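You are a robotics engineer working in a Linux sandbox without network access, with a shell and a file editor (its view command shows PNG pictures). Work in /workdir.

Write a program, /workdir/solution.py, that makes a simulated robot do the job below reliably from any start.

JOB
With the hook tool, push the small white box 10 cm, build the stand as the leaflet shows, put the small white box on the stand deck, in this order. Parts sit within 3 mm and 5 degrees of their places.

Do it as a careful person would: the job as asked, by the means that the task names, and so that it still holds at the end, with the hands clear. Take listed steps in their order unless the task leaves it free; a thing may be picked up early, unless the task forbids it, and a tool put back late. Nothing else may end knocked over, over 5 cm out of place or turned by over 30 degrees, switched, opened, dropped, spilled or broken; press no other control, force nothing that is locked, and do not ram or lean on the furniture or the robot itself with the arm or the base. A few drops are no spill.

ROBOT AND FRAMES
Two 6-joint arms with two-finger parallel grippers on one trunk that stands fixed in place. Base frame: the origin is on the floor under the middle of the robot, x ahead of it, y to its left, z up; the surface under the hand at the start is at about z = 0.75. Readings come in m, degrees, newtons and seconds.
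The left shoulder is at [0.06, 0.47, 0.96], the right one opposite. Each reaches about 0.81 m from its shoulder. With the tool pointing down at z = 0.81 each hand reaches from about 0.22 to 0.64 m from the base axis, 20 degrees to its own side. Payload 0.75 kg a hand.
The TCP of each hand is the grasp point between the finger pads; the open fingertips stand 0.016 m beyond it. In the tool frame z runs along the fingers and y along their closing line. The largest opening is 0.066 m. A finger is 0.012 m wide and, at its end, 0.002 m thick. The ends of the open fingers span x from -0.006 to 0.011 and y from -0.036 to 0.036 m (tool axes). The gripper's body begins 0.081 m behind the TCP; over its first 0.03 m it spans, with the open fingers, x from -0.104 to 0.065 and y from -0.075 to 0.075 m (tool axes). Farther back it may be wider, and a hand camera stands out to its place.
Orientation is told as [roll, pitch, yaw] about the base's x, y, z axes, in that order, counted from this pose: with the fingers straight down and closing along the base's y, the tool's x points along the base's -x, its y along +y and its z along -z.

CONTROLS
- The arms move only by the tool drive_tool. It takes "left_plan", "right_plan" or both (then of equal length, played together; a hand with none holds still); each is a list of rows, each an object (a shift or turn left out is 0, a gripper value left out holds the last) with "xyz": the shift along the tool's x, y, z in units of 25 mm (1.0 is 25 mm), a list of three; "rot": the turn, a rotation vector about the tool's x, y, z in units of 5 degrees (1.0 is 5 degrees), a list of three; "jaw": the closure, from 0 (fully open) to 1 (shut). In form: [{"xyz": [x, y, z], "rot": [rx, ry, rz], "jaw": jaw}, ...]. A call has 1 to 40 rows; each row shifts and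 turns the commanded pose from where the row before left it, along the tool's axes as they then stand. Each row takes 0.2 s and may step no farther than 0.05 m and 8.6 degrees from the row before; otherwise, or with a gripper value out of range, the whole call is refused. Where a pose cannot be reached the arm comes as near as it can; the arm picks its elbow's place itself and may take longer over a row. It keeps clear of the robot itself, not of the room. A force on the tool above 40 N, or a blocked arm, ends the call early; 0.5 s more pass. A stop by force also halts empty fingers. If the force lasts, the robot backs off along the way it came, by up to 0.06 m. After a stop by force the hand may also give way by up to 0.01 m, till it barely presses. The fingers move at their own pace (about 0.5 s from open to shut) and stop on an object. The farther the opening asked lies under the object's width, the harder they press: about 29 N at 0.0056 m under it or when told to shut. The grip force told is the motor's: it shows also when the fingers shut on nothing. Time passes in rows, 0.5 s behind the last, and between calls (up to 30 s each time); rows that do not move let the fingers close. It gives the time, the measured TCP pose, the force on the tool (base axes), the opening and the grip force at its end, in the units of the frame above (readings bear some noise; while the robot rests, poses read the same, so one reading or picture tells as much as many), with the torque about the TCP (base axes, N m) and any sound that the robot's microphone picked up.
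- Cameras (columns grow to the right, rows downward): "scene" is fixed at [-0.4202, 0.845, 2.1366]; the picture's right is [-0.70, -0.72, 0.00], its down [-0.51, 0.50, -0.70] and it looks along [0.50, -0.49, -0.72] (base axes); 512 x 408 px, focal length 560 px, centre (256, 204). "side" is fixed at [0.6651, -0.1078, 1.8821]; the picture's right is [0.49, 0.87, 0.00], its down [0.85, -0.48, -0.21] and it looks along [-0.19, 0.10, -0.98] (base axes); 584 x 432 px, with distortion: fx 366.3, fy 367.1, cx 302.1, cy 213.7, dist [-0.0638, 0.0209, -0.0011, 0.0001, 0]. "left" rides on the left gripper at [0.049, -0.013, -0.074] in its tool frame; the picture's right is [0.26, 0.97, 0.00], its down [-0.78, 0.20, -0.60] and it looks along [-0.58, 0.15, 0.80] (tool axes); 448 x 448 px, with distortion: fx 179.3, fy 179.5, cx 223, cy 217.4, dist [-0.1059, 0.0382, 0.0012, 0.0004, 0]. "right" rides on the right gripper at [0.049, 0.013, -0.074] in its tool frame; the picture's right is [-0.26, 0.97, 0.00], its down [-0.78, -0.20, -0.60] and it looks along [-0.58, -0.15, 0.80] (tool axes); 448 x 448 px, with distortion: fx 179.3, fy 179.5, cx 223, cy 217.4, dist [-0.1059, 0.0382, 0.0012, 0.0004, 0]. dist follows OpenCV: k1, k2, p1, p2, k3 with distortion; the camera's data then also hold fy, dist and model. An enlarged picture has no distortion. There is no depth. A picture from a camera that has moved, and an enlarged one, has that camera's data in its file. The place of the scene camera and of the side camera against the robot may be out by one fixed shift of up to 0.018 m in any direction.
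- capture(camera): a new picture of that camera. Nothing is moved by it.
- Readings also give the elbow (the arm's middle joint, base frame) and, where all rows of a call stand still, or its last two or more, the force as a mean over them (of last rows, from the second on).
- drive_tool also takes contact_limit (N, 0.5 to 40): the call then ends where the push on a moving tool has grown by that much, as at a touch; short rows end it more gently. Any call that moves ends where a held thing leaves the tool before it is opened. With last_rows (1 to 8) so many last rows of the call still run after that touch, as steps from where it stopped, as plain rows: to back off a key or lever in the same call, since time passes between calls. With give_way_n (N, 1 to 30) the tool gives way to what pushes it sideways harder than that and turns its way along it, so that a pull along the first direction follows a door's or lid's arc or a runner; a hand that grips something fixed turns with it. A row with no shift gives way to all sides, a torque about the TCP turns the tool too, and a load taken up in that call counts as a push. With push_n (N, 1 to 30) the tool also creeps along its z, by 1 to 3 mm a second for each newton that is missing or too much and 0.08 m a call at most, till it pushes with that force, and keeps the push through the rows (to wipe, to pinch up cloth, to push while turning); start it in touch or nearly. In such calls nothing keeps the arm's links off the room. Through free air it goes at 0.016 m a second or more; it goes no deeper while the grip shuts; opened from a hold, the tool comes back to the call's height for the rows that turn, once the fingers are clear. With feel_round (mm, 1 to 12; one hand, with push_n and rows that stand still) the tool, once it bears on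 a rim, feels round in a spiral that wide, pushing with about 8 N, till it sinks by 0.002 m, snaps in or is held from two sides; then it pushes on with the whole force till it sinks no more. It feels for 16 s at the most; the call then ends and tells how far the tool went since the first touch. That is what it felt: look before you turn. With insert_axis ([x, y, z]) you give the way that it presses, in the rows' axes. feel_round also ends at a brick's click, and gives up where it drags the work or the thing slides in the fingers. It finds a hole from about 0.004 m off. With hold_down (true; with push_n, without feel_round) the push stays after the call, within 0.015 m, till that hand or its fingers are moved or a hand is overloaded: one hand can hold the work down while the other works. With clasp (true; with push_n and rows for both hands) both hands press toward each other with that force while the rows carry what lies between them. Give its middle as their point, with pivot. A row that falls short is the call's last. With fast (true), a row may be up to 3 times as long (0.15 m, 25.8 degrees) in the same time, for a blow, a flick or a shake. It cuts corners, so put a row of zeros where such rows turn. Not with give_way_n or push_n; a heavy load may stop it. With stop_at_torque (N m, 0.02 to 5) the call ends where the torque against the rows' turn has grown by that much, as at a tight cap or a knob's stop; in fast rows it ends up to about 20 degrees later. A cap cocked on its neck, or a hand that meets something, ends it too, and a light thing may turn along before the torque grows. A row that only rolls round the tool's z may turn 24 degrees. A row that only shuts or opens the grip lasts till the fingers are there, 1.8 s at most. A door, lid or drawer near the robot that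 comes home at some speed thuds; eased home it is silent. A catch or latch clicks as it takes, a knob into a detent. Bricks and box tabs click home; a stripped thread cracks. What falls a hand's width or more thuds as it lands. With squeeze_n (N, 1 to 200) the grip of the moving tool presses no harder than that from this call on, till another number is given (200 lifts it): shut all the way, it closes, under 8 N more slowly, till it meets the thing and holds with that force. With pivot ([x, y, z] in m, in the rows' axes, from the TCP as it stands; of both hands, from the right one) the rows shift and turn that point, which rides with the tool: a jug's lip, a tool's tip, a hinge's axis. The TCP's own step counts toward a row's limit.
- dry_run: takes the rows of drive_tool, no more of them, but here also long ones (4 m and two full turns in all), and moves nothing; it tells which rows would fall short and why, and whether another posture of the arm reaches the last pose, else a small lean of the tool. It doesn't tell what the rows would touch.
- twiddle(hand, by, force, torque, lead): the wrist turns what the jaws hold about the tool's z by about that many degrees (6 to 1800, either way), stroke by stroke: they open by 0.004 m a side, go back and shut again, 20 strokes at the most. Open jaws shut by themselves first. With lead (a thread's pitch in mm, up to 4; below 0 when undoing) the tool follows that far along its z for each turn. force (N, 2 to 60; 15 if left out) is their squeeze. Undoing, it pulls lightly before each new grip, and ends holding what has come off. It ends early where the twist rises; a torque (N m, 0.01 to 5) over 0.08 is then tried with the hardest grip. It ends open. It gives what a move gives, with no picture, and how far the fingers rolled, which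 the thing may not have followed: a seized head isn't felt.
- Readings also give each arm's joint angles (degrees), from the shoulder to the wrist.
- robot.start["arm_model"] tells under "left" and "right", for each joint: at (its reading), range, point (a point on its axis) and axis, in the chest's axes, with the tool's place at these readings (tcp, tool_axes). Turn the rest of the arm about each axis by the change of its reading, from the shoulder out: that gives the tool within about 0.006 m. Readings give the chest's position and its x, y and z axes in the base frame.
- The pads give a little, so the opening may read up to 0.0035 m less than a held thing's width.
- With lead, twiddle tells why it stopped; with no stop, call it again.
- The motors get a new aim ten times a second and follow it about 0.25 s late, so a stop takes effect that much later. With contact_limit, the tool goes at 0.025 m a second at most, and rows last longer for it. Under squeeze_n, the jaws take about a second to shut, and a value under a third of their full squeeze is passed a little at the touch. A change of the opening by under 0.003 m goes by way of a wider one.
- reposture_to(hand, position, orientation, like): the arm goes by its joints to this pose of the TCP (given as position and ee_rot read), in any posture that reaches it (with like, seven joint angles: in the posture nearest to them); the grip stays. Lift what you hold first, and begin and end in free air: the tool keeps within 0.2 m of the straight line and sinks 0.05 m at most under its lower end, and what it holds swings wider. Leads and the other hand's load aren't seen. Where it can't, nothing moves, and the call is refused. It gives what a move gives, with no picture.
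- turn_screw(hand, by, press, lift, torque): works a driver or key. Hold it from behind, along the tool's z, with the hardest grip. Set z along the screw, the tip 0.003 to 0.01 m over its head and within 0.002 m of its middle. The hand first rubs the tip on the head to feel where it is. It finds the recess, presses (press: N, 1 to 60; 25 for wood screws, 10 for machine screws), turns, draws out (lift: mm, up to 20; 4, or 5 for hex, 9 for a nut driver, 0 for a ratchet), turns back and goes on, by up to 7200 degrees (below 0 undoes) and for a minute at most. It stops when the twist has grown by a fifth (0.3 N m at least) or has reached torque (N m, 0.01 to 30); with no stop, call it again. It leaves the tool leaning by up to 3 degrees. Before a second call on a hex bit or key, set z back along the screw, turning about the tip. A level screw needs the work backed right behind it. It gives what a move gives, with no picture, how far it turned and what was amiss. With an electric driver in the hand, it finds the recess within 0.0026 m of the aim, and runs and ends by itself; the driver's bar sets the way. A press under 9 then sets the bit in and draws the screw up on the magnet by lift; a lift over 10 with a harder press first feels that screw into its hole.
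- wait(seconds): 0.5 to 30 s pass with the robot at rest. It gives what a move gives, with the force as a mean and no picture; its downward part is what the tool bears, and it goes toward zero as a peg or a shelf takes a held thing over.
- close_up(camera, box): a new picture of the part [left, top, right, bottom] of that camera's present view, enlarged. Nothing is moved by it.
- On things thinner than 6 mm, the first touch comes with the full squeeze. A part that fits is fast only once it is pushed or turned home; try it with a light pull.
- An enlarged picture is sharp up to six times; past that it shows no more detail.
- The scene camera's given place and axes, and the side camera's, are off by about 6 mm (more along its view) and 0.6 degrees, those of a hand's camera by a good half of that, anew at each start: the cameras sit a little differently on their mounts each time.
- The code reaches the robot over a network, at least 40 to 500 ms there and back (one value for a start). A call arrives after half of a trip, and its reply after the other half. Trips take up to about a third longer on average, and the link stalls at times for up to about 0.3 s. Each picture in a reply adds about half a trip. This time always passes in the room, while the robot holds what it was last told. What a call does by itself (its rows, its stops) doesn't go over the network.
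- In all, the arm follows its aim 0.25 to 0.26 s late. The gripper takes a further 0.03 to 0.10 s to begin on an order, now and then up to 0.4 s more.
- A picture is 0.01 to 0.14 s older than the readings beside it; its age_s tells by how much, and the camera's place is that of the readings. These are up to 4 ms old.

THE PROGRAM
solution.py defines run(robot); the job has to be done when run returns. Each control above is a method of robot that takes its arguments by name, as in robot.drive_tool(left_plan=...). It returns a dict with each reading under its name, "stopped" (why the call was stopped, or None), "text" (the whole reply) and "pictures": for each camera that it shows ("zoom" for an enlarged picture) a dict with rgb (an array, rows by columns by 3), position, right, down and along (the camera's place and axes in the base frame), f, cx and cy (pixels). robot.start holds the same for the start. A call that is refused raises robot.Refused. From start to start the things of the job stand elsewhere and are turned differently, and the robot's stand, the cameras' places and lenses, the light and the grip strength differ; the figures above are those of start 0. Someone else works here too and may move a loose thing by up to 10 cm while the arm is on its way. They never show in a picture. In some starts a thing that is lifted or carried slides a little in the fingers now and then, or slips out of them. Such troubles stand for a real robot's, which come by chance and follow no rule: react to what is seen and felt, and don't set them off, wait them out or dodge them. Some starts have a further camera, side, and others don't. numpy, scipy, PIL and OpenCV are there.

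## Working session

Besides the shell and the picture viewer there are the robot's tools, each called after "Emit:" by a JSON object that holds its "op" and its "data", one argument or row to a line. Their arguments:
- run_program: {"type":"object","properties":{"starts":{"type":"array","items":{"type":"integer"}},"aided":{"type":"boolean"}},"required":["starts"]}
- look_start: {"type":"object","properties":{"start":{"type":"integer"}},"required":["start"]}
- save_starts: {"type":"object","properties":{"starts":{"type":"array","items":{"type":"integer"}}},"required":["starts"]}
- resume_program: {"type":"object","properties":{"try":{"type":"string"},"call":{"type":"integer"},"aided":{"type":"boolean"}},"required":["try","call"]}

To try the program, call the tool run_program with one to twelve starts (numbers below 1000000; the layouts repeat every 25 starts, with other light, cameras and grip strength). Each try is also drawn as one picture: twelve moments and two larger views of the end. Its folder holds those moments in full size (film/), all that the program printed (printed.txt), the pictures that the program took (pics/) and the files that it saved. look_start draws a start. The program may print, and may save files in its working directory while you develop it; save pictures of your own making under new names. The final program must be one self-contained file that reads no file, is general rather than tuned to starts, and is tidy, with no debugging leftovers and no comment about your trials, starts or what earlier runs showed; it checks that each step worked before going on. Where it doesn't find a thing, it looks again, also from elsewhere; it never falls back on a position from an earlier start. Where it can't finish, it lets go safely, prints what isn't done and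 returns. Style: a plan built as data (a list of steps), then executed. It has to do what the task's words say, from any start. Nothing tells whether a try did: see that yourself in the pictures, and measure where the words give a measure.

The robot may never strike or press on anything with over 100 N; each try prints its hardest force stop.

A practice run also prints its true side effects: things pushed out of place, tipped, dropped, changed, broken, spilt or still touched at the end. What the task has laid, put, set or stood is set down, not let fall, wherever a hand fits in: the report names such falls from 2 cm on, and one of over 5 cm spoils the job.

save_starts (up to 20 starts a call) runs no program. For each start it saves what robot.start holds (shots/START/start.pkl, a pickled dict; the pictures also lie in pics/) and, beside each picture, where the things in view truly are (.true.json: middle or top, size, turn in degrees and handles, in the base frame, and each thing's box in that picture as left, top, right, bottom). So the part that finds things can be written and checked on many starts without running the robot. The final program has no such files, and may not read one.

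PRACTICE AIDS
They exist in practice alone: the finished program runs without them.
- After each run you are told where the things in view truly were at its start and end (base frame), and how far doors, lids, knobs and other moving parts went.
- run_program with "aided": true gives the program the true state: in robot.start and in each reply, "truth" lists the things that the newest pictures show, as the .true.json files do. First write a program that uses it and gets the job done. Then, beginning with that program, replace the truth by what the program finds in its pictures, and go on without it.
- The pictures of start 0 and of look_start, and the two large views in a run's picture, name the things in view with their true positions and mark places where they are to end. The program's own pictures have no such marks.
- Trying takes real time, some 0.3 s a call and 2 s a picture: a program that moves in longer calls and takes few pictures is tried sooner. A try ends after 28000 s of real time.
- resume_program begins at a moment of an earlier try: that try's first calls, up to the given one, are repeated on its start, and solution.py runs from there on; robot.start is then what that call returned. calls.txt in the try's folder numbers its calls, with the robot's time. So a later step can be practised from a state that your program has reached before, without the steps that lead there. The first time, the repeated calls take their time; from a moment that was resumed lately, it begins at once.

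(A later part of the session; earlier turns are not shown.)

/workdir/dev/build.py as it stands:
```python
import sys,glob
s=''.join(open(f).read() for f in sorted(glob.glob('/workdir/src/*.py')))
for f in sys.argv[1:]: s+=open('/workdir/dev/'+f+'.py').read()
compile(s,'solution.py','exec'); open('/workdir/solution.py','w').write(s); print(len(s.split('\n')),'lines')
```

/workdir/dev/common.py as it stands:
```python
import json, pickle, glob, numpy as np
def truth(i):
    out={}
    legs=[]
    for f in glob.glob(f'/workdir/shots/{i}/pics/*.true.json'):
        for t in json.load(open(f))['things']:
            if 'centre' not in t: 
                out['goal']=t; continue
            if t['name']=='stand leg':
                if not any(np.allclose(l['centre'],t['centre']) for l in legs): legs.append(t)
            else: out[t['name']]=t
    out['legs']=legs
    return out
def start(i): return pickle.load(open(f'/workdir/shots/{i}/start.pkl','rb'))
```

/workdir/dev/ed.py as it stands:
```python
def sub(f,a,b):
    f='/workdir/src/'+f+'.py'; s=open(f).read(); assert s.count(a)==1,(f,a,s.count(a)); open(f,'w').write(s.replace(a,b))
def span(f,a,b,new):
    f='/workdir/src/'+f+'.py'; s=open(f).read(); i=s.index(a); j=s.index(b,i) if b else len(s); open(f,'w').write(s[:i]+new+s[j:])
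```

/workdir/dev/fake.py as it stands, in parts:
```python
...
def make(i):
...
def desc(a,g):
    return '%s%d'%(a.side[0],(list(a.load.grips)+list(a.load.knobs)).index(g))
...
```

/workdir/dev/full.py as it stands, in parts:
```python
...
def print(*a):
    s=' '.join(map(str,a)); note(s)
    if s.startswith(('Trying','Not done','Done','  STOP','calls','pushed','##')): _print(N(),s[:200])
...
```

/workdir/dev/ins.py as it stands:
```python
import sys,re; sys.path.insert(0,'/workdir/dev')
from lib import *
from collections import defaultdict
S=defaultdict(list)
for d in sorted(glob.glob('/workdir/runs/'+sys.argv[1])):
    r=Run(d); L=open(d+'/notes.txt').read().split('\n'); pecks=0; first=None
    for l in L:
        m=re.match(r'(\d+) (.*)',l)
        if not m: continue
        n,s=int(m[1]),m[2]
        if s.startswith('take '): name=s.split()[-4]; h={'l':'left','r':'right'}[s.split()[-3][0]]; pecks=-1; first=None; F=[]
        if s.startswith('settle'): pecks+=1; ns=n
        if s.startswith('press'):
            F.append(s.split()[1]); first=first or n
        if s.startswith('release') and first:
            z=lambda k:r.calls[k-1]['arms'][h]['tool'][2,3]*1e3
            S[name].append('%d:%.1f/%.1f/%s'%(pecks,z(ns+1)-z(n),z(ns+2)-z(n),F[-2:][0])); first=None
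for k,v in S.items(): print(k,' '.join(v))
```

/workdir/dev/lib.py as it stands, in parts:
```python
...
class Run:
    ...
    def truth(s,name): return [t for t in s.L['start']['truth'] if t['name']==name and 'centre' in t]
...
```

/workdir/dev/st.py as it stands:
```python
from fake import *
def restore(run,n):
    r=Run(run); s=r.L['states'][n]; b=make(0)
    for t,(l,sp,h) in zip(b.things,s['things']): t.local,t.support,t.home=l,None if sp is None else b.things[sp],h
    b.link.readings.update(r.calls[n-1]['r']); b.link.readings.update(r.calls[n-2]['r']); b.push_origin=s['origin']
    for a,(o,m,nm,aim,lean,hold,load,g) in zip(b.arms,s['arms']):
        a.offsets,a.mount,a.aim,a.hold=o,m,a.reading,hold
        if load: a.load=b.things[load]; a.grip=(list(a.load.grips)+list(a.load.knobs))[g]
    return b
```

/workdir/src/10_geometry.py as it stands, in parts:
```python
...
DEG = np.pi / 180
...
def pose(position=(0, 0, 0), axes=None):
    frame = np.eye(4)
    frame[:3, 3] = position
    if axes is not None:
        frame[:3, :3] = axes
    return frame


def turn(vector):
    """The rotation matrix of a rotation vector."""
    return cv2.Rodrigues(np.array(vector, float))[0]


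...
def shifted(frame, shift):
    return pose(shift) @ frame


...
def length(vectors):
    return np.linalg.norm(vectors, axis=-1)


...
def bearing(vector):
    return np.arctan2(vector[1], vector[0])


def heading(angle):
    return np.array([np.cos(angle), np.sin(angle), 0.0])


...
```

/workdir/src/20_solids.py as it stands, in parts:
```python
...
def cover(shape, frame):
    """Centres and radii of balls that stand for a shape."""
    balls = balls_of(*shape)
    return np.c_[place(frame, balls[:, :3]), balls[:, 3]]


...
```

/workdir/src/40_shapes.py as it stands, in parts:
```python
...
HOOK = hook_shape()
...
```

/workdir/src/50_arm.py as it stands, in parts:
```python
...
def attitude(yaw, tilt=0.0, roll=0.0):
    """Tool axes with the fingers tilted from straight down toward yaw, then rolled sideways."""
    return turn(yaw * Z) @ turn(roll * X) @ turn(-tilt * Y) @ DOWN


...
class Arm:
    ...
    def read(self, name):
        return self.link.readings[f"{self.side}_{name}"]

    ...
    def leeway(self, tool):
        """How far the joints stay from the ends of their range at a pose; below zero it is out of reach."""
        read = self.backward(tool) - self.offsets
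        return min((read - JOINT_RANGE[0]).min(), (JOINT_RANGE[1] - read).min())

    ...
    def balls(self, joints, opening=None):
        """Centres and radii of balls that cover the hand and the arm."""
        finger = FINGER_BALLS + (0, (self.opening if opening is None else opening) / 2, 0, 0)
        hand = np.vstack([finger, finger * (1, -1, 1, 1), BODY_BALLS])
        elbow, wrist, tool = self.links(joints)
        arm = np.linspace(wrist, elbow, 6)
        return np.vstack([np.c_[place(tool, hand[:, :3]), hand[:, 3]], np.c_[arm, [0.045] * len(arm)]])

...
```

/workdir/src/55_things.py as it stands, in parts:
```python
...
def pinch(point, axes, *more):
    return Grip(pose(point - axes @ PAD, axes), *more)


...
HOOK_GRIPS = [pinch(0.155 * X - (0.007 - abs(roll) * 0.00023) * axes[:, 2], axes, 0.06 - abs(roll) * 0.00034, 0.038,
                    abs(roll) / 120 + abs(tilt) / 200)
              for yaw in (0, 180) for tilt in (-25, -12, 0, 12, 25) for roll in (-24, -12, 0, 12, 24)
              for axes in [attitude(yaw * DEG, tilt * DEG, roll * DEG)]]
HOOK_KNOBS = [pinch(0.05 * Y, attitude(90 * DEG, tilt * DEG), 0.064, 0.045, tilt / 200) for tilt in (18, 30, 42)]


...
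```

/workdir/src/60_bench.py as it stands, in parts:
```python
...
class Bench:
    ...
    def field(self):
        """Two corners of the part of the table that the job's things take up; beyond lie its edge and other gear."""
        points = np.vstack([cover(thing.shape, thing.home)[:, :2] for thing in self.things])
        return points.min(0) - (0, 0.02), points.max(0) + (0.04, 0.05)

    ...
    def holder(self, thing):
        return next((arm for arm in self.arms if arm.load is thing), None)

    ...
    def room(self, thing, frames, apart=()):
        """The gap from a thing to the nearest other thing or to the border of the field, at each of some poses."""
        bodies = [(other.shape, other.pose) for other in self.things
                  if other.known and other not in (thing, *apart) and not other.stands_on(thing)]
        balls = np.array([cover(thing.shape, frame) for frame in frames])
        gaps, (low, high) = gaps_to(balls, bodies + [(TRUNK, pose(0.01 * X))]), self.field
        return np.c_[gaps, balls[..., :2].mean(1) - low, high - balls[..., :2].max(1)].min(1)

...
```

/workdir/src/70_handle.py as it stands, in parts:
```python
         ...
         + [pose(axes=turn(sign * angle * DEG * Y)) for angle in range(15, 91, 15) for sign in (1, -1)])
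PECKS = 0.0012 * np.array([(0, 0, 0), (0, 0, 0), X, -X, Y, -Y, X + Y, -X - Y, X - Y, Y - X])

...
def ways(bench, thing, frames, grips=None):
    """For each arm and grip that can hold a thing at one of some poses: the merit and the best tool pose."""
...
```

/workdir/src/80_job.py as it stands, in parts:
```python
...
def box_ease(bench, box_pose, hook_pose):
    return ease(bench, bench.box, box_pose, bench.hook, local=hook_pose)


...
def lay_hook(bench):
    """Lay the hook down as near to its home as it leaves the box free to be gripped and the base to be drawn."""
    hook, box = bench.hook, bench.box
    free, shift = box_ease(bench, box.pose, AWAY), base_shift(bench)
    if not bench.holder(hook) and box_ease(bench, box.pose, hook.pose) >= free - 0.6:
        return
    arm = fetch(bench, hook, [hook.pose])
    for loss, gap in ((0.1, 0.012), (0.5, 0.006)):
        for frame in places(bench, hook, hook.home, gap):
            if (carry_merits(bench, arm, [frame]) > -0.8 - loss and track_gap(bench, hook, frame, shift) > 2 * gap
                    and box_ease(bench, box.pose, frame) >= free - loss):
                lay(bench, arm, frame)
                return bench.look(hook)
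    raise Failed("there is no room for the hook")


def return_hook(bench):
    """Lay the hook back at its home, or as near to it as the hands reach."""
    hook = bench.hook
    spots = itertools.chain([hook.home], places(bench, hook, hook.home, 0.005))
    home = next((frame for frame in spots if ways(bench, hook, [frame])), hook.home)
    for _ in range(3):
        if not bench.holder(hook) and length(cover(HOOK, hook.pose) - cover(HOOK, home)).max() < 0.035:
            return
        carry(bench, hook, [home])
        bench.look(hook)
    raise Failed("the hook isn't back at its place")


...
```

View /tmp/a.png

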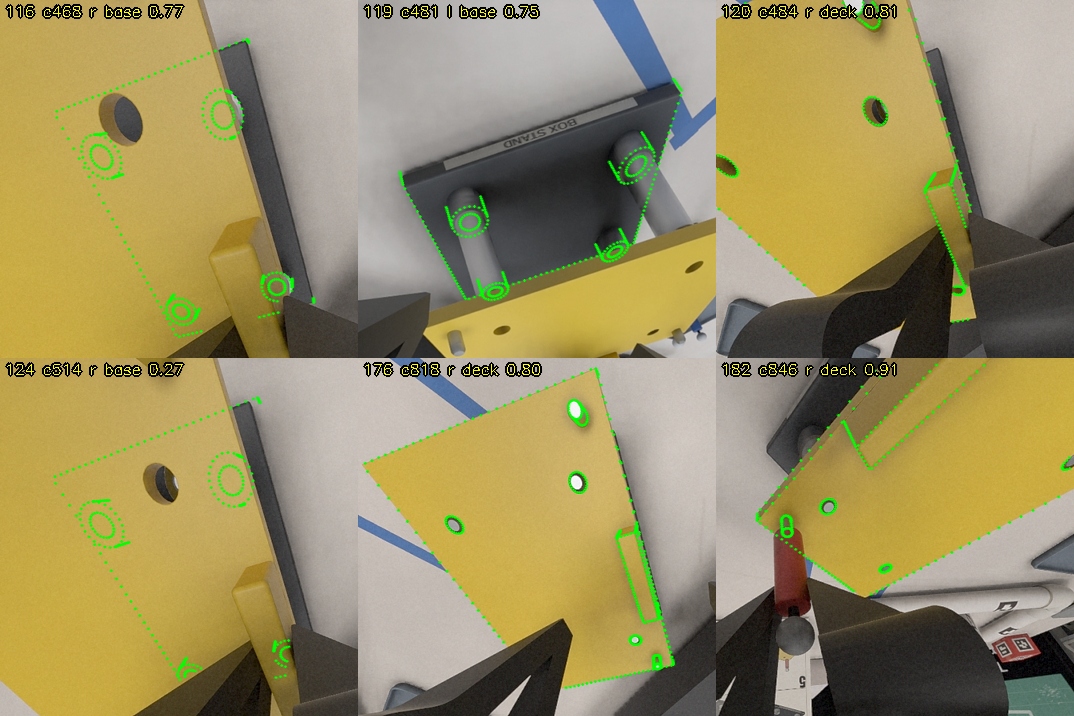

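```bash
cd /workdir; cat > /tmp/d.py <<'EOF'
import glob,re
import numpy as np
for d in sorted(glob.glob('/workdir/runs/02[467]*')+glob.glob('/workdir/runs/01[89]*')):
    L=open(d+'/notes.txt').read().split('\n'); on=False; out=[]; pecks=-1; last=None;fin=''
    for l in L:
        if '== put the deck' in l: on=True; continue
        if on and '==' in l: break
        if not on: continue
        if 'take deck' in l: pecks=-1; g=l.split()[3]
        if ' settle' in l: pecks+=1
        m=re.search(r'sight (\w) base q(\S+) s(\S+) (\w+) at \[(.*?)\] \[(.*?)\]',l)
        if m and not fin and m[4]=='ok': last=(m[1],m[2],m[3],np.array(m[5].split(),float),float(m[6].split()[2])); out.append(m[1])
        m=re.search(r'release deck at \[(.*?)\] \[(.*?)\]',l)
        if m and last: fin='rel-base %s yaw %.1f last %s q%s s%s'%((np.array(m[1].split(),float)-last[3])[:2].round(1),(float(m[2].split()[2])-last[4]+90)%180-90,*last[:3])
    print(d[-12:],g,'pecks',pecks,''.join(out),fin)
EOF
python /tmp/d.py; python dev/ins.py '027*'
```

```text
/018_start26 r7 pecks 1 ll rel-base [ 0.9 -0.3] yaw -0.2 last l q0.73 s0.52
/018_start27 r7 pecks 1 ll rel-base [0.5 0. ] yaw -0.1 last l q0.75 s0.56
/018_start29 r25 pecks 1 ll rel-base [-0.3  0.2] yaw 0.1 last l q0.81 s0.53
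/018_start30 r7 pecks 1 ll rel-base [-0.7  1.1] yaw 0.0 last l q0.84 s0.37
/018_start31 r7 pecks 1 ll rel-base [ 0.3 -1.3] yaw 0.0 last l q0.72 s0.49
/018_start32 r7 pecks 2 lll rel-base [ 0.4 -0.3] yaw 0.0 last l q0.76 s0.55
/018_start33 r22 pecks 1 ll rel-base [-1.1 -0.6] yaw 0.1 last l q0.82 s0.37
/018_start34 r22 pecks 1 ll rel-base [ 0.7 -0.2] yaw -0.1 last l q0.73 s0.57
/018_start35 r7 pecks 1 ll rel-base [0.8 0.8] yaw -0.2 last l q0.74 s0.53
/018_start37 r22 pecks 1 ll rel-base [ 0.2 -0.4] yaw 0.1 last l q0.73 s0.57
/018_start38 r22 pecks 1 ll rel-base [-0.4 -0.7] yaw 0.0 last l q0.75 s0.54
/018_start39 r22 pecks 1 ll rel-base [0.7 0.3] yaw 0.1 last l q0.77 s0.53
/019_start41 r22 pecks 1 ll rel-base [-0.3 -0.3] yaw 0.0 last l q0.77 s0.56
/019_start43 r7 pecks 6 lllllll rel-base [ 0.6 -1.3] yaw -0.1 last l q0.68 s0.52
/019_start44 r7 pecks 1 ll rel-base [-1.1 -0.6] yaw 0.0 last l q0.72 s0.49
/019_start45 r22 pecks 1 ll rel-base [-0.2 -0.4] yaw 0.2 last l q0.71 s0.54
/019_start47 r21 pecks 1 ll rel-base [0.3 0.6] yaw -0.1 last l q0.79 s0.49
/019_start48 r22 pecks 1 ll rel-base [0.3 0.3] yaw 0.0 last l q0.82 s0.55
/019_start49 r22 pecks 1 ll rel-base [ 0.1 -0.8] yaw 0.1 last l q0.73 s0.54
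/019_start50 r10 pecks 1 ll rel-base [ 0.  -0.2] yaw 0.1 last l q0.68 s0.43
/019_start52 r7 pecks 1 ll rel-base [0.4 0.2] yaw 0.2 last l q0.66 s0.51
/019_start53 r22 pecks 1 ll rel-base [0.3 0.4] yaw -0.1 last l q0.78 s0.51
/019_start61 r7 pecks 1 ll rel-base [0.1 0.4] yaw 0.2 last l q0.70 s0.56
/019_start67 r10 pecks 1 ll rel-base [0. 0.] yaw 0.2 last l q0.75 s0.38
024_start104 r25 pecks 2 lll rel-base [0.  0.8] yaw 0.1 last l q0.75 s0.56
024_start105 r22 pecks 5 llllll rel-base [-0.5  0.5] yaw 0.2 last l q0.68 s0.55
024_start106 r7 pecks 1 ll rel-base [ 0.5 -0.9] yaw 0.0 last l q0.70 s0.59
024_start107 r7 pecks 1 ll rel-base [-0.3  0. ] yaw 0.0 last l q0.65 s0.55
024_start108 r7 pecks 2 lll rel-base [-1.  -0.6] yaw 0.1 last l q0.70 s0.60
024_start109 r22 pecks 1 ll rel-base [-0.3 -0.8] yaw -0.1 last l q0.77 s0.47
024_start110 r7 pecks 1 ll rel-base [0.9 0.7] yaw -0.1 last l q0.77 s0.51
024_start111 r7 pecks 1 ll rel-base [-0.1  0.1] yaw -0.1 last l q0.73 s0.58
024_start112 r22 pecks 1 ll rel-base [0.7 0.3] yaw -0.1 last l q0.71 s0.60
024_start113 r22 pecks 1 ll rel-base [ 0.5 -0.7] yaw -0.1 last l q0.72 s0.57
024_start114 r22 pecks 1 ll rel-base [0.6 0. ] yaw 0.1 last l q0.78 s0.54
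024_start115 r22 pecks 1 ll rel-base [0.2 0.1] yaw 0.1 last l q0.75 s0.58
026_start116 r22 pecks 1 ll rel-base [1.2 0. ] yaw 0.1 last l q0.74 s0.58
026_start117 r10 pecks 1 ll rel-base [-0.3  0.3] yaw 0.0 last l q0.79 s0.43
026_start118 r7 pecks 6 lllllll rel-base [ 0. -1.] yaw 0.1 last l q0.67 s0.54
026_start119 r7 pecks 1 ll rel-base [-1.2 -0.4] yaw 0.0 last l q0.72 s0.35
026_start120 r22 pecks 1 ll rel-base [0.6 0.2] yaw 0.2 last l q0.82 s0.43
026_start121 r27 pecks 3 lllll rel-base [ 0.  -0.3] yaw 0.5 last l q0.62 s0.60
026_start122 r21 pecks 1 ll rel-base [ 0.3 -0.4] yaw 0.0 last l q0.73 s0.48
026_start123 r22 pecks 1 ll rel-base [-0.1  0.2] yaw 0.1 last l q0.73 s0.56
026_start124 r22 pecks 1 ll rel-base [0.  0.5] yaw 0.1 last l q0.85 s0.38
026_start127 r7 pecks 1 ll rel-base [ 0.1 -0.3] yaw -0.1 last l q0.67 s0.56
026_start128 r22 pecks 1 ll rel-base [ 0.3 -0.3] yaw -0.1 last l q0.83 s0.50
026_start137 r22 pecks 1 ll rel-base [0.1 0. ] yaw -0.1 last l q0.75 s0.56
027_start138 r22 pecks 1 ll rel-base [ 0.3 -0.3] yaw 0.0 last l q0.66 s0.54
027_start139 r22 pecks 1 ll rel-base [0.5 0.2] yaw 0.0 last l q0.75 s0.55
027_start140 r22 pecks 1 ll rel-base [0.5 0.4] yaw 0.1 last l q0.83 s0.48
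027_start141 r22 pecks 1 ll rel-base [0.6 0.4] yaw 0.2 last l q0.84 s0.56
027_start142 r10 pecks 1 ll rel-base [-0.3 -0.5] yaw 0.0 last l q0.69 s0.58
027_start143 r7 pecks 18 llllllllllllllllllll rel-base [-0.8 -1.5] yaw 0.0 last l q0.73 s0.53
027_start144 r7 pecks 1 ll rel-base [-0.3  0. ] yaw -0.1 last l q0.69 s0.39
027_start145 r22 pecks 1 ll rel-base [0.  0.5] yaw 0.1 last l q0.83 s0.51
027_start146 r27 pecks 1 ll rel-base [0.6 0.4] yaw 0.4 last l q0.65 s0.58
027_start150 r10 pecks 2 lll rel-base [0.3 0.1] yaw 0.0 last l q0.81 s0.47
027_start151 r7 pecks 1 ll rel-base [ 0.2 -0.5] yaw 0.0 last l q0.75 s0.55
027_start153 r22 pecks 1 ll rel-base [0.7 0. ] yaw 0.1 last l q0.80 s0.46
leg 1:9.0/1.0/4 1:5.2/1.1/4 1:7.3/1.0/4 1:7.6/0.8/4 1:6.4/0.8/4 2:8.0/0.9/4 2:7.9/0.7/4 1:7.2/0.1/2 1:6.8/1.1/4 1:9.0/1.4/4 1:7.9/0.9/4 1:9.4/1.1/4 1:6.9/0.9/4 1:6.7/0.9/4 1:6.4/0.7/4 1:7.6/1.1/4 2:6.9/-0.0/2 1:7.0/0.9/4 1:7.6/1.2/4 4:9.3/1.5/4 1:5.5/1.1/4 1:6.6/1.0/4 1:8.0/1.2/4 1:6.8/0.8/4 3:6.5/-0.1/2 2:7.9/1.0/4 1:8.5/1.0/4 1:7.9/1.5/8 1:8.2/1.1/4 1:7.4/1.0/4 1:9.0/1.2/4 1:7.6/0.9/4 1:8.1/0.8/4 1:10.0/1.3/4 1:7.9/1.2/4 1:7.5/0.7/2 1:6.4/0.0/2 1:7.5/0.9/4 1:7.8/0.9/4 1:6.8/1.0/4 1:6.6/0.9/4 1:7.0/1.0/4 1:6.9/1.0/4 1:7.1/0.9/4 2:8.8/3.0/4 1:8.0/0.8/4 1:6.7/1.0/4 1:7.6/-0.0/2
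deck 1:1.0/-0.0/2 1:0.1/0.0/2 1:1.0/0.1/2 1:0.1/0.0/2 1:2.6/0.0/2 18:0.4/0.3/2 1:1.6/0.3/2 1:1.1/0.1/2 1:1.3/0.5/2 2:0.2/0.2/2 1:0.2/0.1/2 1:1.0/0.7/2
post 1:4.4/1.2/2 1:5.1/1.4/2 1:6.4/1.0/2 1:4.7/0.9/2 1:6.0/1.0/2 1:4.8/0.7/2 1:5.0/0.6/2 1:4.4/0.0/2 1:5.1/1.4/2 4:3.8/0.3/2 1:2.9/0.3/2 1:4.5/1.1/2 1:5.6/1.2/2 1:6.6/1.1/2 1:3.3/0.4/2 2:3.4/0.2/2 1:5.2/1.0/2 1:5.7/1.2/2 1:5.9/1.3/2 1:4.3/1.1/2 1:6.1/0.9/4 1:4.8/1.3/2 1:5.0/0.2/2 1:5.8/1.2/2 1:4.0/0.2/2 1:5.1/1.2/2 1:3.6/0.7/2 1:5.7/1.1/2 1:5.9/0.1/2 1:4.9/1.4/2 1:4.7/0.1/2 1:5.5/1.3/2 1:5.0/1.2/2 1:3.9/1.5/2 1:5.4/1.0/2 1:3.6/0.2/2
```

```bash
cd /workdir; cat > /tmp/e.py <<'EOF'
from ed import *
sub('70_handle','''PECKS = 0.0012 * np.array([(0, 0, 0), (0, 0, 0), X, -X, Y, -Y, X + Y, -X - Y, X - Y, Y - X])''',
'''PECKS = [0.00065 * np.sqrt(k) * heading(137.5 * k * DEG) for k in (0, *range(15))]  # a spiral that fills a disc evenly''')
sub('55_things','''HOOK_KNOBS = [pinch(0.05 * Y, attitude(90 * DEG, tilt * DEG), 0.064, 0.045, tilt / 200) for tilt in (18, 30, 42)]
''','''HOOK_KNOBS = ([pinch(0.05 * Y, attitude(90 * DEG, tilt * DEG), 0.064, 0.045, tilt / 200) for tilt in (18, 30, 42)]
              + [replace(grip, tool=shifted(grip.tool, along * X), cost=grip.cost + 5)
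                 for along in (0.12, 0.24) for grip in HOOK_GRIPS[2::5]])
''')
sub('80_job','''    """Lay the hook down as near to its home as it leaves the box free to be gripped and the base to be drawn."""''',
'''    """Lay the hook down well within reach, as near to its home as it leaves the box and the base's way free."""''')
sub('80_job','''                    and box_ease(bench, box.pose, frame) >= free - loss):''',
'''                    and box_ease(bench, box.pose, frame) >= free - loss
                    and ways(bench, hook, [shifted(frame, 0.01 * X)])):''')
sub('80_job','''        if not bench.holder(hook) and length(cover(HOOK, hook.pose) - cover(HOOK, home)).max() < 0.035:
            return
''','''        if not bench.holder(hook) and any(length(cover(HOOK, hook.pose) - cover(HOOK, frame)).max() < play
                                          for frame, play in ((hook.home, 0.04), (home, 0.015))):
            return
''')
EOF
cd dev; PYTHONPATH=. python /tmp/e.py; cat > /tmp/t.py <<'EOF'
from st import *
import pickle,base64
b=restore('027_start142',176)
t0=time.time(); lay_hook(b); print(time.time()-t0,b.hook.pose[:3,3],np.degrees(bearing(b.hook.pose[:,0])),len(ways(b,b.hook,[b.hook.pose])))
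b=restore('027_start142',642)
def tk(b,a,t,g,tool,f=take): f(b,a,t,g,tool); print('%s:%s/%d'%(t.name[:4],desc(a,g),a.leeway(a.tool)/DEG),t.pose[:3,3])
lib.take=tk
return_hook(b); print(b.hook.pose[:3,3],b.hook.home[:3,3])
s=Run('027_start142').L['states'][642]
open('/workdir/dev/xr.py','w').write('''
_S=_pk.loads(_b64.b64decode(%r))
def _restore(b):
    for t,(l,sp,h) in zip(b.things,_S['things']): t.local,t.support,t.home=l,None if sp is None else b.things[sp],h
    for a,(o,m,nm,aim,lean,hold,load,g) in zip(b.arms,_S['arms']): a.offsets,a.mount,a.nominal_mount,a.aim,a.lean=o,m,nm,aim,lean
PLAN=[('restore',_restore)]+PLAN[-2:]
_run2=run
def run(robot):
    for side in ('left','right'): robot.start['pictures'][side]=robot.capture(camera=side)['pictures'][side]
    _run2(robot)
'''%base64.b64encode(pickle.dumps(s)))
EOF
PYTHONPATH=.:$PYTHONPATH python /tmp/t.py; cd ..; (python dev/fake.py 3 > /tmp/f3.txt &) ; python dev/fake.py 17; sleep 15; cat /tmp/f3.txt; python dev/build.py tail full xr; sed -n 640,645p runs/027_start142/calls.txt | cut -c1-150
```

```text
6.287742853164673 [0.26 0.63 0.77] -90.07370716306092 30
17 44s rows 1987 hook:l46/16>3 base:l87/27>16 leg:l0/27>22 leg:l0/26>24 leg:l1/24>32 leg:l1/26>28 deck:r7/16>30 red :r0/28>25 gree:r0/26>25 blue:r0/28>22 box:l0/18>27 hook:l37/19>13
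3 38s rows 2112 hook:l52/5>1 hook:l26/4>3 base:r57/19>27 leg:l0/26>19 leg:l0/27>25 leg:l0/26>25 leg:l1/25>32 deck:r25/31>26 red :r0/25>17 gree:r1/21>39 blue:r1/25>37 box:l0/11>28 hook:l24/10>2
640 1227.7 s drive_tool
641 1227.9 s close_up
642 1228.3 s close_up
643 1232.7 s drive_tool
644 1233.5 s reposture_to
645 1233.6 s close_upTraceback (most recent call last):
  File "/tmp/t.py", line 8, in <module>
    return_hook(b); print(b.hook.pose[:3,3],b.hook.home[:3,3])
    ~~~~~~~~~~~^^^
  File "/workdir/src/80_job.py", line 164, in return_hook
    carry(bench, hook, [home])
    ~~~~~^^^^^^^^^^^^^^^^^^^^^
  File "/workdir/src/70_handle.py", line 234, in carry
    arm = fetch(bench, thing, goals, grips)
  File "/workdir/src/70_handle.py", line 179, in fetch
    draw_near(bench, thing)
    ~~~~~~~~~^^^^^^^^^^^^^^
  File "/workdir/src/70_handle.py", line 165, in draw_near
    drag(bench, thing, shifts[np.argmax(shifts @ heading(homeward) + 5 * np.minimum(room, 0.01))])
    ~~~~^^^^^^^^^^^^^^^^^^^^^^^^^^^^^^^^^^^^^^^^^^^^^^^^^^^^^^^^^^^^^^^^^^^^^^^^^^^^^^^^^^^^^^^^^^
  File "/workdir/src/70_handle.py", line 151, in drag
    take(bench, arm, thing, grip, tool)
    ~~~~^^^^^^^^^^^^^^^^^^^^^^^^^^^^^^^
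  File "/tmp/t.py", line 6, in tk
    def tk(b,a,t,g,tool,f=take): f(b,a,t,g,tool); print('%s:%s/%d'%(t.name[:4],desc(a,g),a.leeway(a.tool)/DEG),t.pose[:3,3])
                                 ~^^^^^^^^^^^^^^
  File "/workdir/src/70_handle.py", line 99, in take
    arm.settle(beside, 0.001)
    ~~~~~~~~~~^^^^^^^^^^^^^^^
  File "/workdir/src/50_arm.py", line 213, in settle
    raise Failed(f"the {self.side} hand doesn't get to its place")
lib.Failed: the left hand doesn't get to its place
Traceback (most recent call last):
  File "/workdir/dev/build.py", line 3, in <module>
    for f in sys.argv[1:]: s+=open('/workdir/dev/'+f+'.py').read()
                              ~~~~^^^^^^^^^^^^^^^^^^^^^^^^^
FileNotFoundError: [Errno 2] No such file or directory: '/workdir/dev/xr.py'
```

```bash
cd /workdir/dev; sed -i "s/^def tk/for a in b.arms: a.offsets=np.zeros(6)\ndef tk/" /tmp/t.py; PYTHONPATH=.:$PYTHONPATH python /tmp/t.py; cat > /tmp/t2.py <<'EOF'
from st import *
import json
for i in range(25):
    b=make(i); T=truth(i); lo,hi=b.field
    out=[]
    for k,t in T.items():
        if k=='legs' or any(w in k for w in ('stand','tray','post','hook','white box','button','switch')): continue
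        c=np.array(t['centre']); s=np.array(t['size']); y=t['yaw']*DEG
        h=(abs(turn(y*Z))@s/2)[:2]
        gap=np.max(np.r_[c[:2]-h-hi, lo-(c[:2]+h)])
        out.append('%s %.0f'%(k,gap*1e3))
    print(i,lo,hi,out)
EOF
PYTHONPATH=.:$PYTHONPATH python /tmp/t2.py
```

```text
3.670393943786621 [0.26 0.63 0.77] -90.07370716306092 30
hook:l70/31 [0.87 0.20 0.77]
hook:l46/10 [0.82 0.21 0.77]
[0.62 0.56 0.77] [0.62 0.56 0.78]Traceback (most recent call last):
  File "/tmp/t2.py", line 8, in <module>
    c=np.array(t['centre']); s=np.array(t['size']); y=t['yaw']*DEG
               ~^^^^^^^^^^
KeyError: 'centre'
```

```bash
cd /workdir/dev; sed -i "s/if k=='legs' or/if k=='legs' or 'centre' not in t or/; s/print(i,lo,hi,out)/print(i,(lo*1e3).astype(int),(hi*1e3).astype(int),out)/" /tmp/t2.py; PYTHONPATH=.:$PYTHONPATH python /tmp/t2.py; cd ..; python dev/build.py tail full xr
```

```text
0 [ 289 -530] [907 530] []
1 [ 216 -486] [907 609] []
2 [ 228 -493] [887 578] []
3 [ 335 -509] [917 590] []
4 [ 218 -408] [877 652] []
5 [ 242 -504] [907 578] []
6 [ 278 -510] [907 602] ['table scale -13']
7 [ 243 -537] [907 581] []
8 [ 237 -491] [907 594] []
9 [ 248 -573] [907 493] []
10 [ 233 -508] [907 591] []
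11 [ 236 -496] [882 566] []
12 [ 246 -454] [907 589] []
13 [ 238 -469] [907 590] []
14 [ 210 -478] [855 581] []
15 [ 236 -455] [907 604] ['table scale 36']
16 [ 223 -447] [840 655] []
17 [ 278 -435] [888 633] []
18 [ 232 -466] [907 602] []
19 [ 234 -533] [907 565] []
20 [ 261 -570] [907 526] []
21 [ 248 -468] [907 550] []
22 [ 223 -523] [907 572] []
23 [ 234 -587] [907 497] ['table scale -7']
24 [ 254 -558] [907 496] []
2170 lines
```

Emit:
{"op": "resume_program", "data": {
  "try": "027_start142",
  "call": 642
}}

```text
start 142: the program ran to its end; ended at 1315 s after 56 calls; force stops 2, the hardest at 40 N; side effects: none; picture: runs/028_start142/film.png
truly, at the start (base frame, m): hook tool middle [0.701, 0.354, 0.771], turned -90.0 degrees; small white box middle [0.732, 0.417, 0.784], turned -88.0 degrees; stand base middle [0.494, 0.192, 0.764], turned 97.0 degrees; stand deck middle [0.524, -0.243, 0.78], turned -4.0 degrees; stand leg middle [0.489, 0.528, 0.794], turned -87.0 degrees; stand leg middle [0.494, 0.424, 0.794], turned -87.0 degrees; stand leg middle [0.379, 0.523, 0.794], turned -87.0 degrees; stand leg middle [0.384, 0.419, 0.794], turned -87.0 degrees; red marker post middle [0.333, -0.247, 0.787], turned -73.0 degrees; green marker post middle [0.403, -0.325, 0.78], turned -55.0 degrees; blue marker post middle [0.379, -0.276, 0.774], turned 55.0 degrees; stand deck top [0.522, -0.247, 0.772], turned -4.0 degrees; leg tray middle [0.436, 0.474, 0.76], turned -87.0 degrees; deck tray middle [0.422, -0.282, 0.758], turned -73.0 degrees; box stand leaflet middle [0.745, -0.195, 0.883], turned -93.0 degrees
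truly, at the end (base frame, m): hook tool middle [0.701, 0.355, 0.771], turned -89.0 degrees; small white box middle [0.348, 0.014, 0.875], turned -83.0 degrees; stand base middle [0.344, 0.013, 0.764], turned 96.0 degrees; stand deck middle [0.343, 0.013, 0.849], turned 96.0 degrees; stand leg middle [0.3, 0.061, 0.802], turned -156.0 degrees; stand leg middle [0.312, -0.042, 0.802], turned -157.0 degrees; stand leg middle [0.376, 0.069, 0.802], turned 128.0 degrees; stand leg middle [0.387, -0.034, 0.802], turned 97.0 degrees; red marker post middle [0.302, -0.066, 0.874], turned 23.0 degrees; green marker post middle [0.286, 0.081, 0.868], turned 100.0 degrees; blue marker post middle [0.385, 0.092, 0.862], turned -34.0 degrees; stand deck top [0.347, 0.013, 0.841], turned 96.0 degrees; leg tray middle [0.436, 0.474, 0.76], turned -87.0 degrees; deck tray middle [0.422, -0.282, 0.758], turned -73.0 degrees; table scale tare button middle [0.494, 0.67, 0.769], slid to -0.0 (shut 0.0, open 0.002)
truly, parts that move: table scale tare button slides from 0 (shut) to 2 (open) mm: -0 at the start, -0 to -0 on the way, -0 at the end; test lamp switch turns from -7 (shut) to 7 (open) degrees: 7 at the start, 7 to 7 on the way, 7 at the end
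54 Done.
54 calls 54 pics 8 clock 1314.8 cpu 5
```

```bash
cd /workdir; ls runs/027_start142 ; ls shots | head -60 | tr '\n' ' '; cat dev/common.py | head -30; cd dev; cat > /tmp/t2.py <<'EOF'
from st import *
import json,pickle
G={}
def add(i,t):
    k=t['name']
    if 'centre' in t and not any(w in k for w in ('stand','tray','post','hook','white box')): G.setdefault(i%25,{})[k]=t
    elif 'centre' not in t: G.setdefault('other',{})[k]=t
for f in glob.glob('/workdir/runs/*/log.pkl'):
    i=int(f.split('start')[1].split('/')[0])
    if int(f.split('/')[-2][:3]) not in range(14,24): continue
    L=pickle.load(open(f,'rb'))
    for c in L['calls']:
        for t in c['r'].get('truth') or []: add(i,t)
print(G.get('other',{}).keys())
pickle.dump(G,open('/tmp/G.pkl','wb'))
for i in range(25):
    b=make(i); lo,hi=b.field
    out=[]
    for k,t in G.get(i,{}).items():
        c=np.array(t['centre']); s=np.array(t['size']); y=t['yaw']*DEG
        h=(abs(turn(y*Z))@s/2)[:2]
        gap=np.max(np.r_[c[:2]-h-hi, lo-(c[:2]+h)])
        if gap<0.06: out.append('%s %.0f %s-%s h%.0f'%(k,gap*1e3,((c[:2]-h)*1e3).astype(int),((c[:2]+h)*1e3).astype(int),s[2]*1e3))
    print(i,(lo*1e3).astype(int),(hi*1e3).astype(int),out)
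EOF
PYTHONPATH=.:$PYTHONPATH python /tmp/t2.py
```

```text
calls.txt
film
film.png
log.pkl
notes.txt
pics
printed.txt
solution.py
0 1 10 11 12 13 14 15 16 17 18 19 2 20 21 22 23 24 25 26 27 28 29 3 4 5 6 7 8 9 import json, pickle, glob, numpy as np
def truth(i):
    out={}
    legs=[]
    for f in glob.glob(f'/workdir/shots/{i}/pics/*.true.json'):
        for t in json.load(open(f))['things']:
            if 'centre' not in t: 
                out['goal']=t; continue
            if t['name']=='stand leg':
                if not any(np.allclose(l['centre'],t['centre']) for l in legs): legs.append(t)
            else: out[t['name']]=t
    out['legs']=legs
    return out
def start(i): return pickle.load(open(f'/workdir/shots/{i}/start.pkl','rb'))
dict_keys(['stand deck'])Traceback (most recent call last):
  File "/tmp/t2.py", line 20, in <module>
    c=np.array(t['centre']); s=np.array(t['size']); y=t['yaw']*DEG
                                        ~^^^^^^^^
KeyError: 'size'
```

```bash
cd /workdir/dev; sed -i "s/s=np.array(t\['size'\]); y=t\['yaw'\]\*DEG/s=np.array(t.get('size',[.02]*3)); y=t.get('yaw',0)*DEG/" /tmp/t2.py; PYTHONPATH=.:$PYTHONPATH python /tmp/t2.py; ls ../runs/027_start142/film
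```

```text
dict_keys(['stand deck'])
0 [ 289 -530] [907 530] ['table scale tare button 29 [484 559]-[504 580] h20', 'table scale 9 [470 540]-[690 710] h18', 'violet test lamp 36 [ 670 -706]-[ 801 -565] h83']
1 [ 216 -486] [907 609] ['table scale tare button 1 [434 610]-[454 630] h20', 'table scale -19 [420 590]-[640 760] h18', 'violet test lamp 29 [ 620 -656]-[ 751 -515] h83', 'red marker box 39 [773 648]-[856 731] h68']
2 [ 228 -493] [887 578] ['table scale tare button 32 [434 610]-[454 630] h20', 'table scale 12 [420 590]-[640 760] h18']
3 [ 335 -509] [917 590] ['table scale tare button 20 [534 610]-[554 630] h20', 'table scale -0 [520 590]-[740 760] h18', 'violet test lamp 7 [ 720 -656]-[ 851 -515] h83', 'red marker box 58 [873 648]-[956 731] h68']
4 [ 218 -408] [877 652] ['table scale tare button 58 [434 710]-[454 730] h20', 'table scale 38 [420 690]-[640 860] h18', 'violet test lamp 7 [ 620 -556]-[ 751 -415] h83', 'large mailer box 3 [ 880 -257]-[1163  161] h82']
5 [ 242 -504] [907 578] ['table scale tare button 31 [434 610]-[454 630] h20', 'table scale 11 [420 590]-[640 760] h18', 'violet test lamp 12 [ 620 -656]-[ 751 -515] h83']
6 [ 278 -510] [907 602] ['table scale tare button 7 [484 610]-[504 630] h20', 'table scale -13 [470 590]-[690 760] h18', 'violet test lamp 5 [ 670 -656]-[ 801 -515] h83']
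7 [ 243 -537] [907 581] ['table scale tare button 29 [434 610]-[454 630] h20', 'table scale 9 [420 590]-[640 760] h18', 'violet test lamp -22 [ 620 -656]-[ 751 -515] h83']
8 [ 237 -491] [907 594] ['table scale tare button 16 [434 610]-[454 630] h20', 'table scale -4 [420 590]-[640 760] h18', 'violet test lamp 25 [ 620 -656]-[ 751 -515] h83']
9 [ 248 -573] [907 493] ['table scale tare button 17 [434 510]-[454 530] h20', 'table scale -3 [420 489]-[640 659] h18', 'red marker box 56 [773 548]-[856 631] h68', 'violet test lamp 42 [ 620 -756]-[ 751 -615] h83']
10 [ 233 -508] [907 591] ['table scale tare button 18 [434 610]-[454 630] h20', 'table scale -2 [420 590]-[640 760] h18', 'red marker box 57 [773 648]-[856 731] h68']
11 [ 236 -496] [882 566] ['table scale tare button 43 [434 610]-[454 630] h20', 'table scale 23 [420 590]-[640 760] h18', 'violet test lamp 19 [ 620 -656]-[ 751 -515] h83']
12 [ 246 -454] [907 589] ['table scale tare button 20 [434 610]-[454 630] h20', 'table scale 0 [420 590]-[640 760] h18', 'red marker box 59 [773 648]-[856 731] h68']
13 [ 238 -469] [907 590] ['table scale tare button 20 [434 610]-[454 630] h20', 'table scale -0 [420 590]-[640 760] h18', 'red marker box 59 [773 648]-[856 731] h68', 'violet test lamp 46 [ 620 -656]-[ 751 -515] h83']
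14 [ 210 -478] [855 581] ['table scale tare button 28 [434 610]-[454 630] h20', 'table scale 8 [420 590]-[640 760] h18']
15 [ 236 -455] [907 604] ['table scale tare button 56 [434 660]-[454 680] h20', 'table scale 36 [420 640]-[640 809] h18', 'violet test lamp 10 [ 620 -606]-[ 751 -465] h83']
16 [ 223 -447] [840 655] ['table scale tare button 5 [434 660]-[454 680] h20', 'table scale -15 [420 640]-[640 809] h18', 'violet test lamp 19 [ 620 -606]-[ 751 -465] h83']
17 [ 278 -435] [888 633] ['table scale tare button 26 [484 660]-[504 680] h20', 'table scale 6 [470 640]-[690 809] h18', 'violet test lamp 30 [ 670 -606]-[ 801 -465] h83']
18 [ 232 -466] [907 602] ['table scale tare button 8 [434 610]-[454 630] h20', 'table scale -12 [420 590]-[640 760] h18', 'red marker box 46 [773 648]-[856 731] h68', 'violet test lamp 50 [ 620 -656]-[ 751 -515] h83']
19 [ 234 -533] [907 565] ['table scale tare button 44 [434 610]-[454 630] h20', 'table scale 24 [420 590]-[640 760] h18', 'violet test lamp -18 [ 620 -656]-[ 751 -515] h83']
20 [ 261 -570] [907 526] ['table scale tare button 34 [484 559]-[504 580] h20', 'table scale 14 [470 540]-[690 710] h18']
21 [ 248 -468] [907 550] ['table scale tare button 60 [434 610]-[454 630] h20', 'table scale 40 [420 590]-[640 760] h18', 'violet test lamp 48 [ 620 -656]-[ 751 -515] h83']
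22 [ 223 -523] [907 572] ['table scale tare button 38 [434 610]-[454 630] h20', 'table scale 18 [420 590]-[640 760] h18', 'violet test lamp -7 [ 620 -656]-[ 751 -515] h83']
23 [ 234 -587] [907 497] ['table scale tare button 13 [434 510]-[454 530] h20', 'table scale -7 [420 489]-[640 659] h18', 'red marker box 52 [773 548]-[856 631] h68']
24 [ 254 -558] [907 496] ['table scale tare button 13 [434 510]-[454 530] h20', 'table scale -7 [420 489]-[640 659] h18', 'violet test lamp 57 [ 620 -756]-[ 751 -615] h83', 'red marker box 52 [773 548]-[856 631] h68']
00_0s.png
01_45s.png
02_84s.png
03_125s.png
04_209s.png
05_314s.png
06_435s.png
07_601s.png
08_828s.png
09_973s.png
10_1138s.png
11_1267s.png
```

View /workdir/shots/6/pics/000_scene.png

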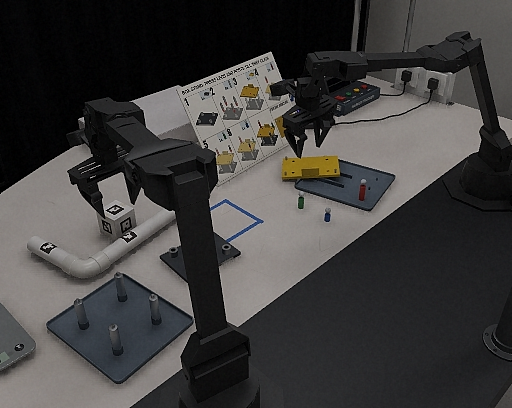

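```bash
cd /workdir; cat > /tmp/e.py <<'EOF'
from ed import *
sub('60_bench','points.max(0) + (0.04, 0.05)','points.max(0) + 0.04')
sub('60_bench','high - balls[..., :2].max(1)].min(1)','high - (balls[..., :2] + balls[..., 3:]).max(1)].min(1)')
sub('70_handle','  # a spiral that fills a disc evenly','  # evenly spread on a disc')
EOF
cd dev; PYTHONPATH=. python /tmp/e.py; cd ..; awk 'length>120 {print FILENAME": "$0}' src/*.py; export OMP_NUM_THREADS=1 OPENBLAS_NUM_THREADS=1; (python dev/fake.py $(seq 0 12) > /tmp/fa.txt 2>&1 &) ; python dev/fake.py $(seq 13 24) > /tmp/fb.txt 2>&1; sleep 20; cat /tmp/fa.txt /tmp/fb.txt | sed 's/leg:[^ ]* //g'
```

```text
Still running in the background as job /tmp/bash_jobs.1000/6519a60767a3 (pid 10165).
```

```bash
cd /workdir; sleep 45; cat /tmp/fa.txt /tmp/fb.txt | sed 's/leg:[^ ]* //g'; python -c "
import cv2,numpy as np
I=[cv2.resize(cv2.imread('/tmp/f%02d.png'%i),None,fx=.8,fy=.8,interpolation=cv2.INTER_AREA) for i in range(25)]
cv2.imwrite('/tmp/a.png',np.vstack([np.hstack(I[k:k+5]) for k in range(0,25,5)]))"
```

```text
0 47s rows 1936 hook:l18/17>17 base:r63/15>24 deck:r7/21>26 red :r0/30>27 gree:r1/21>35 blue:r0/26>30 box:l1/12>25
1 73s rows 2105 hook:l36/17>16 base:r141/24>24 gree:r1/35>27 deck:r7/30>33 red :r0/27>25 gree:r1/27>34 blue:r0/32>33 box:l0/31>19
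2 85s rows 2325 hook:l46/15>27 gree:r0/26>30 base:r18/27>25 deck:r7/32>34 red :r0/26>26 gree:r0/30>25 blue:r0/25>25 box:l0/10>22 hook:l12/25>16
3 55s rows 2112 hook:l52/5>1 hook:l26/4>3 base:r57/19>27 deck:r25/31>26 red :r0/25>17 gree:r1/21>39 blue:r1/25>37 box:l0/11>28 hook:l24/10>2
4 94s rows 2527 hook:l13/17>17 base:l147/9>13 gree:l0/27>27 deck:r25/24>29 red :r0/30>23 gree:l0/32>27 blue:r1/17>33 hook:l41/14>26 box:l0/11>19 hook:l36/25>17
5 69s rows 2050 hook:l18/18>16 base:l27/7>16 deck:r7/24>36 red :r0/25>25 gree:r0/24>25 blue:r0/24>29 box:l1/9>32 hook:l22/13>14
6 63s rows 1946 hook:l40/12>6 base:l117/26>18 deck:r7/30>28 red :r0/28>25 gree:r0/25>28 blue:r0/29>22 box:l0/16>29 hook:l18/6>16
7 78s rows 2202 hook:l46/13>9 gree:r1/20>19 base:l0/18>21 deck:r7/28>28 red :r0/29>23 gree:r0/27>28 blue:r0/35>21 box:l0/15>32 hook:l42/17>12
8 54s rows 2062 hook:l26/22>22 base:r135/24>23 deck:r7/31>27 red :r0/24>24 gree:r0/29>29 blue:r0/25>24 box:l0/9>31 hook:l12/20>8
9 65s rows 2011 hook:l22/11>2 base:l120/24>26 deck:r22/30>32 red :r0/26>25 gree:r1/25>34 blue:r0/26>33 box:l1/7>27 hook:l22/2>11
10 66s rows 2000 hook:l36/14>15 base:r207/21>28 deck:r7/33>35 red :r0/26>23 gree:r0/35>25 blue:r0/24>27 box:l1/8>29 hook:l22/19>12
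11 55s rows 1935 hook:l18/17>17 base:l51/23>25 deck:r7/25>32 red :r0/26>28 gree:r0/27>24 blue:r0/26>23 box:l0/23>27
13 58s rows 1995 hook:l36/14>25 base:r12/27>24 deck:r22/23>35 red :r0/29>21 gree:r1/25>35 blue:r0/19>31 box:l1/10>19 hook:l13/26>13
14 69s rows 2249 hook:l17/15>17 base:r57/22>27 gree:r0/28>24 deck:r22/27>28 red :r0/31>30 gree:r1/20>34 blue:r1/15>37 box:l1/8>22 hook:l17/17>15
15 93s rows 2286 hook:l46/5>22 gree:r1/24>22 blue:r0/25>25 base:l27/19>19 deck:r22/28>36 red :r0/28>20 gree:r0/24>26 blue:r0/28>31 box:l0/11>18 hook:l12/23>10
16 59s rows 1950 hook:l12/15>14 base:l48/27>25 deck:r22/26>36 red :r0/25>24 gree:r0/27>24 blue:r0/6>30 box:l0/20>32
17 72s rows 1987 hook:l46/16>3 base:l87/27>16 deck:r7/16>30 red :r0/28>25 gree:r0/26>25 blue:r0/28>22 box:l0/18>27 hook:l37/19>13
18 75s rows 1974 hook:l37/18>28 base:l189/25>25 deck:r7/26>34 red :r0/25>25 gree:r0/26>24 blue:r0/24>24 box:l0/17>22 hook:l12/28>17
19 68s rows 2026 hook:l36/16>20 base:l84/13>17 deck:r7/23>32 red :r0/27>24 gree:r3/28>31 blue:r0/25>23 box:l0/11>28 hook:l36/20>16
20 60s rows 2022 hook:l40/7>17 base:l96/18>24 deck:r22/24>34 red :r0/29>22 gree:r1/25>35 blue:r0/18>30 box:l0/12>28 hook:l36/12>4
21 58s rows 1948 hook:l41/16>3 base:l87/24>16 deck:r24/8>28 red :r0/25>23 gree:r1/25>36 blue:r1/25>32 box:l0/9>17 hook:l13/6>20
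22 58s rows 1794 hook:l36/25>23 base:l45/21>24 deck:r22/10>36 red :r0/24>20 gree:r0/28>27 blue:r0/31>30 box:l1/11>24
23 62s rows 1932 hook:l18/17>9 base:l162/17>16 deck:r22/30>37 red :r0/25>25 gree:r0/26>29 blue:r0/29>30 box:l1/8>33 hook:l22/7>14
24 61s rows 2083 hook:l41/14>18 base:r57/27>25 deck:r22/29>23 red :r0/26>27 gree:r0/33>24 blue:r1/23>33 box:l0/14>27 hook:l36/9>19
```

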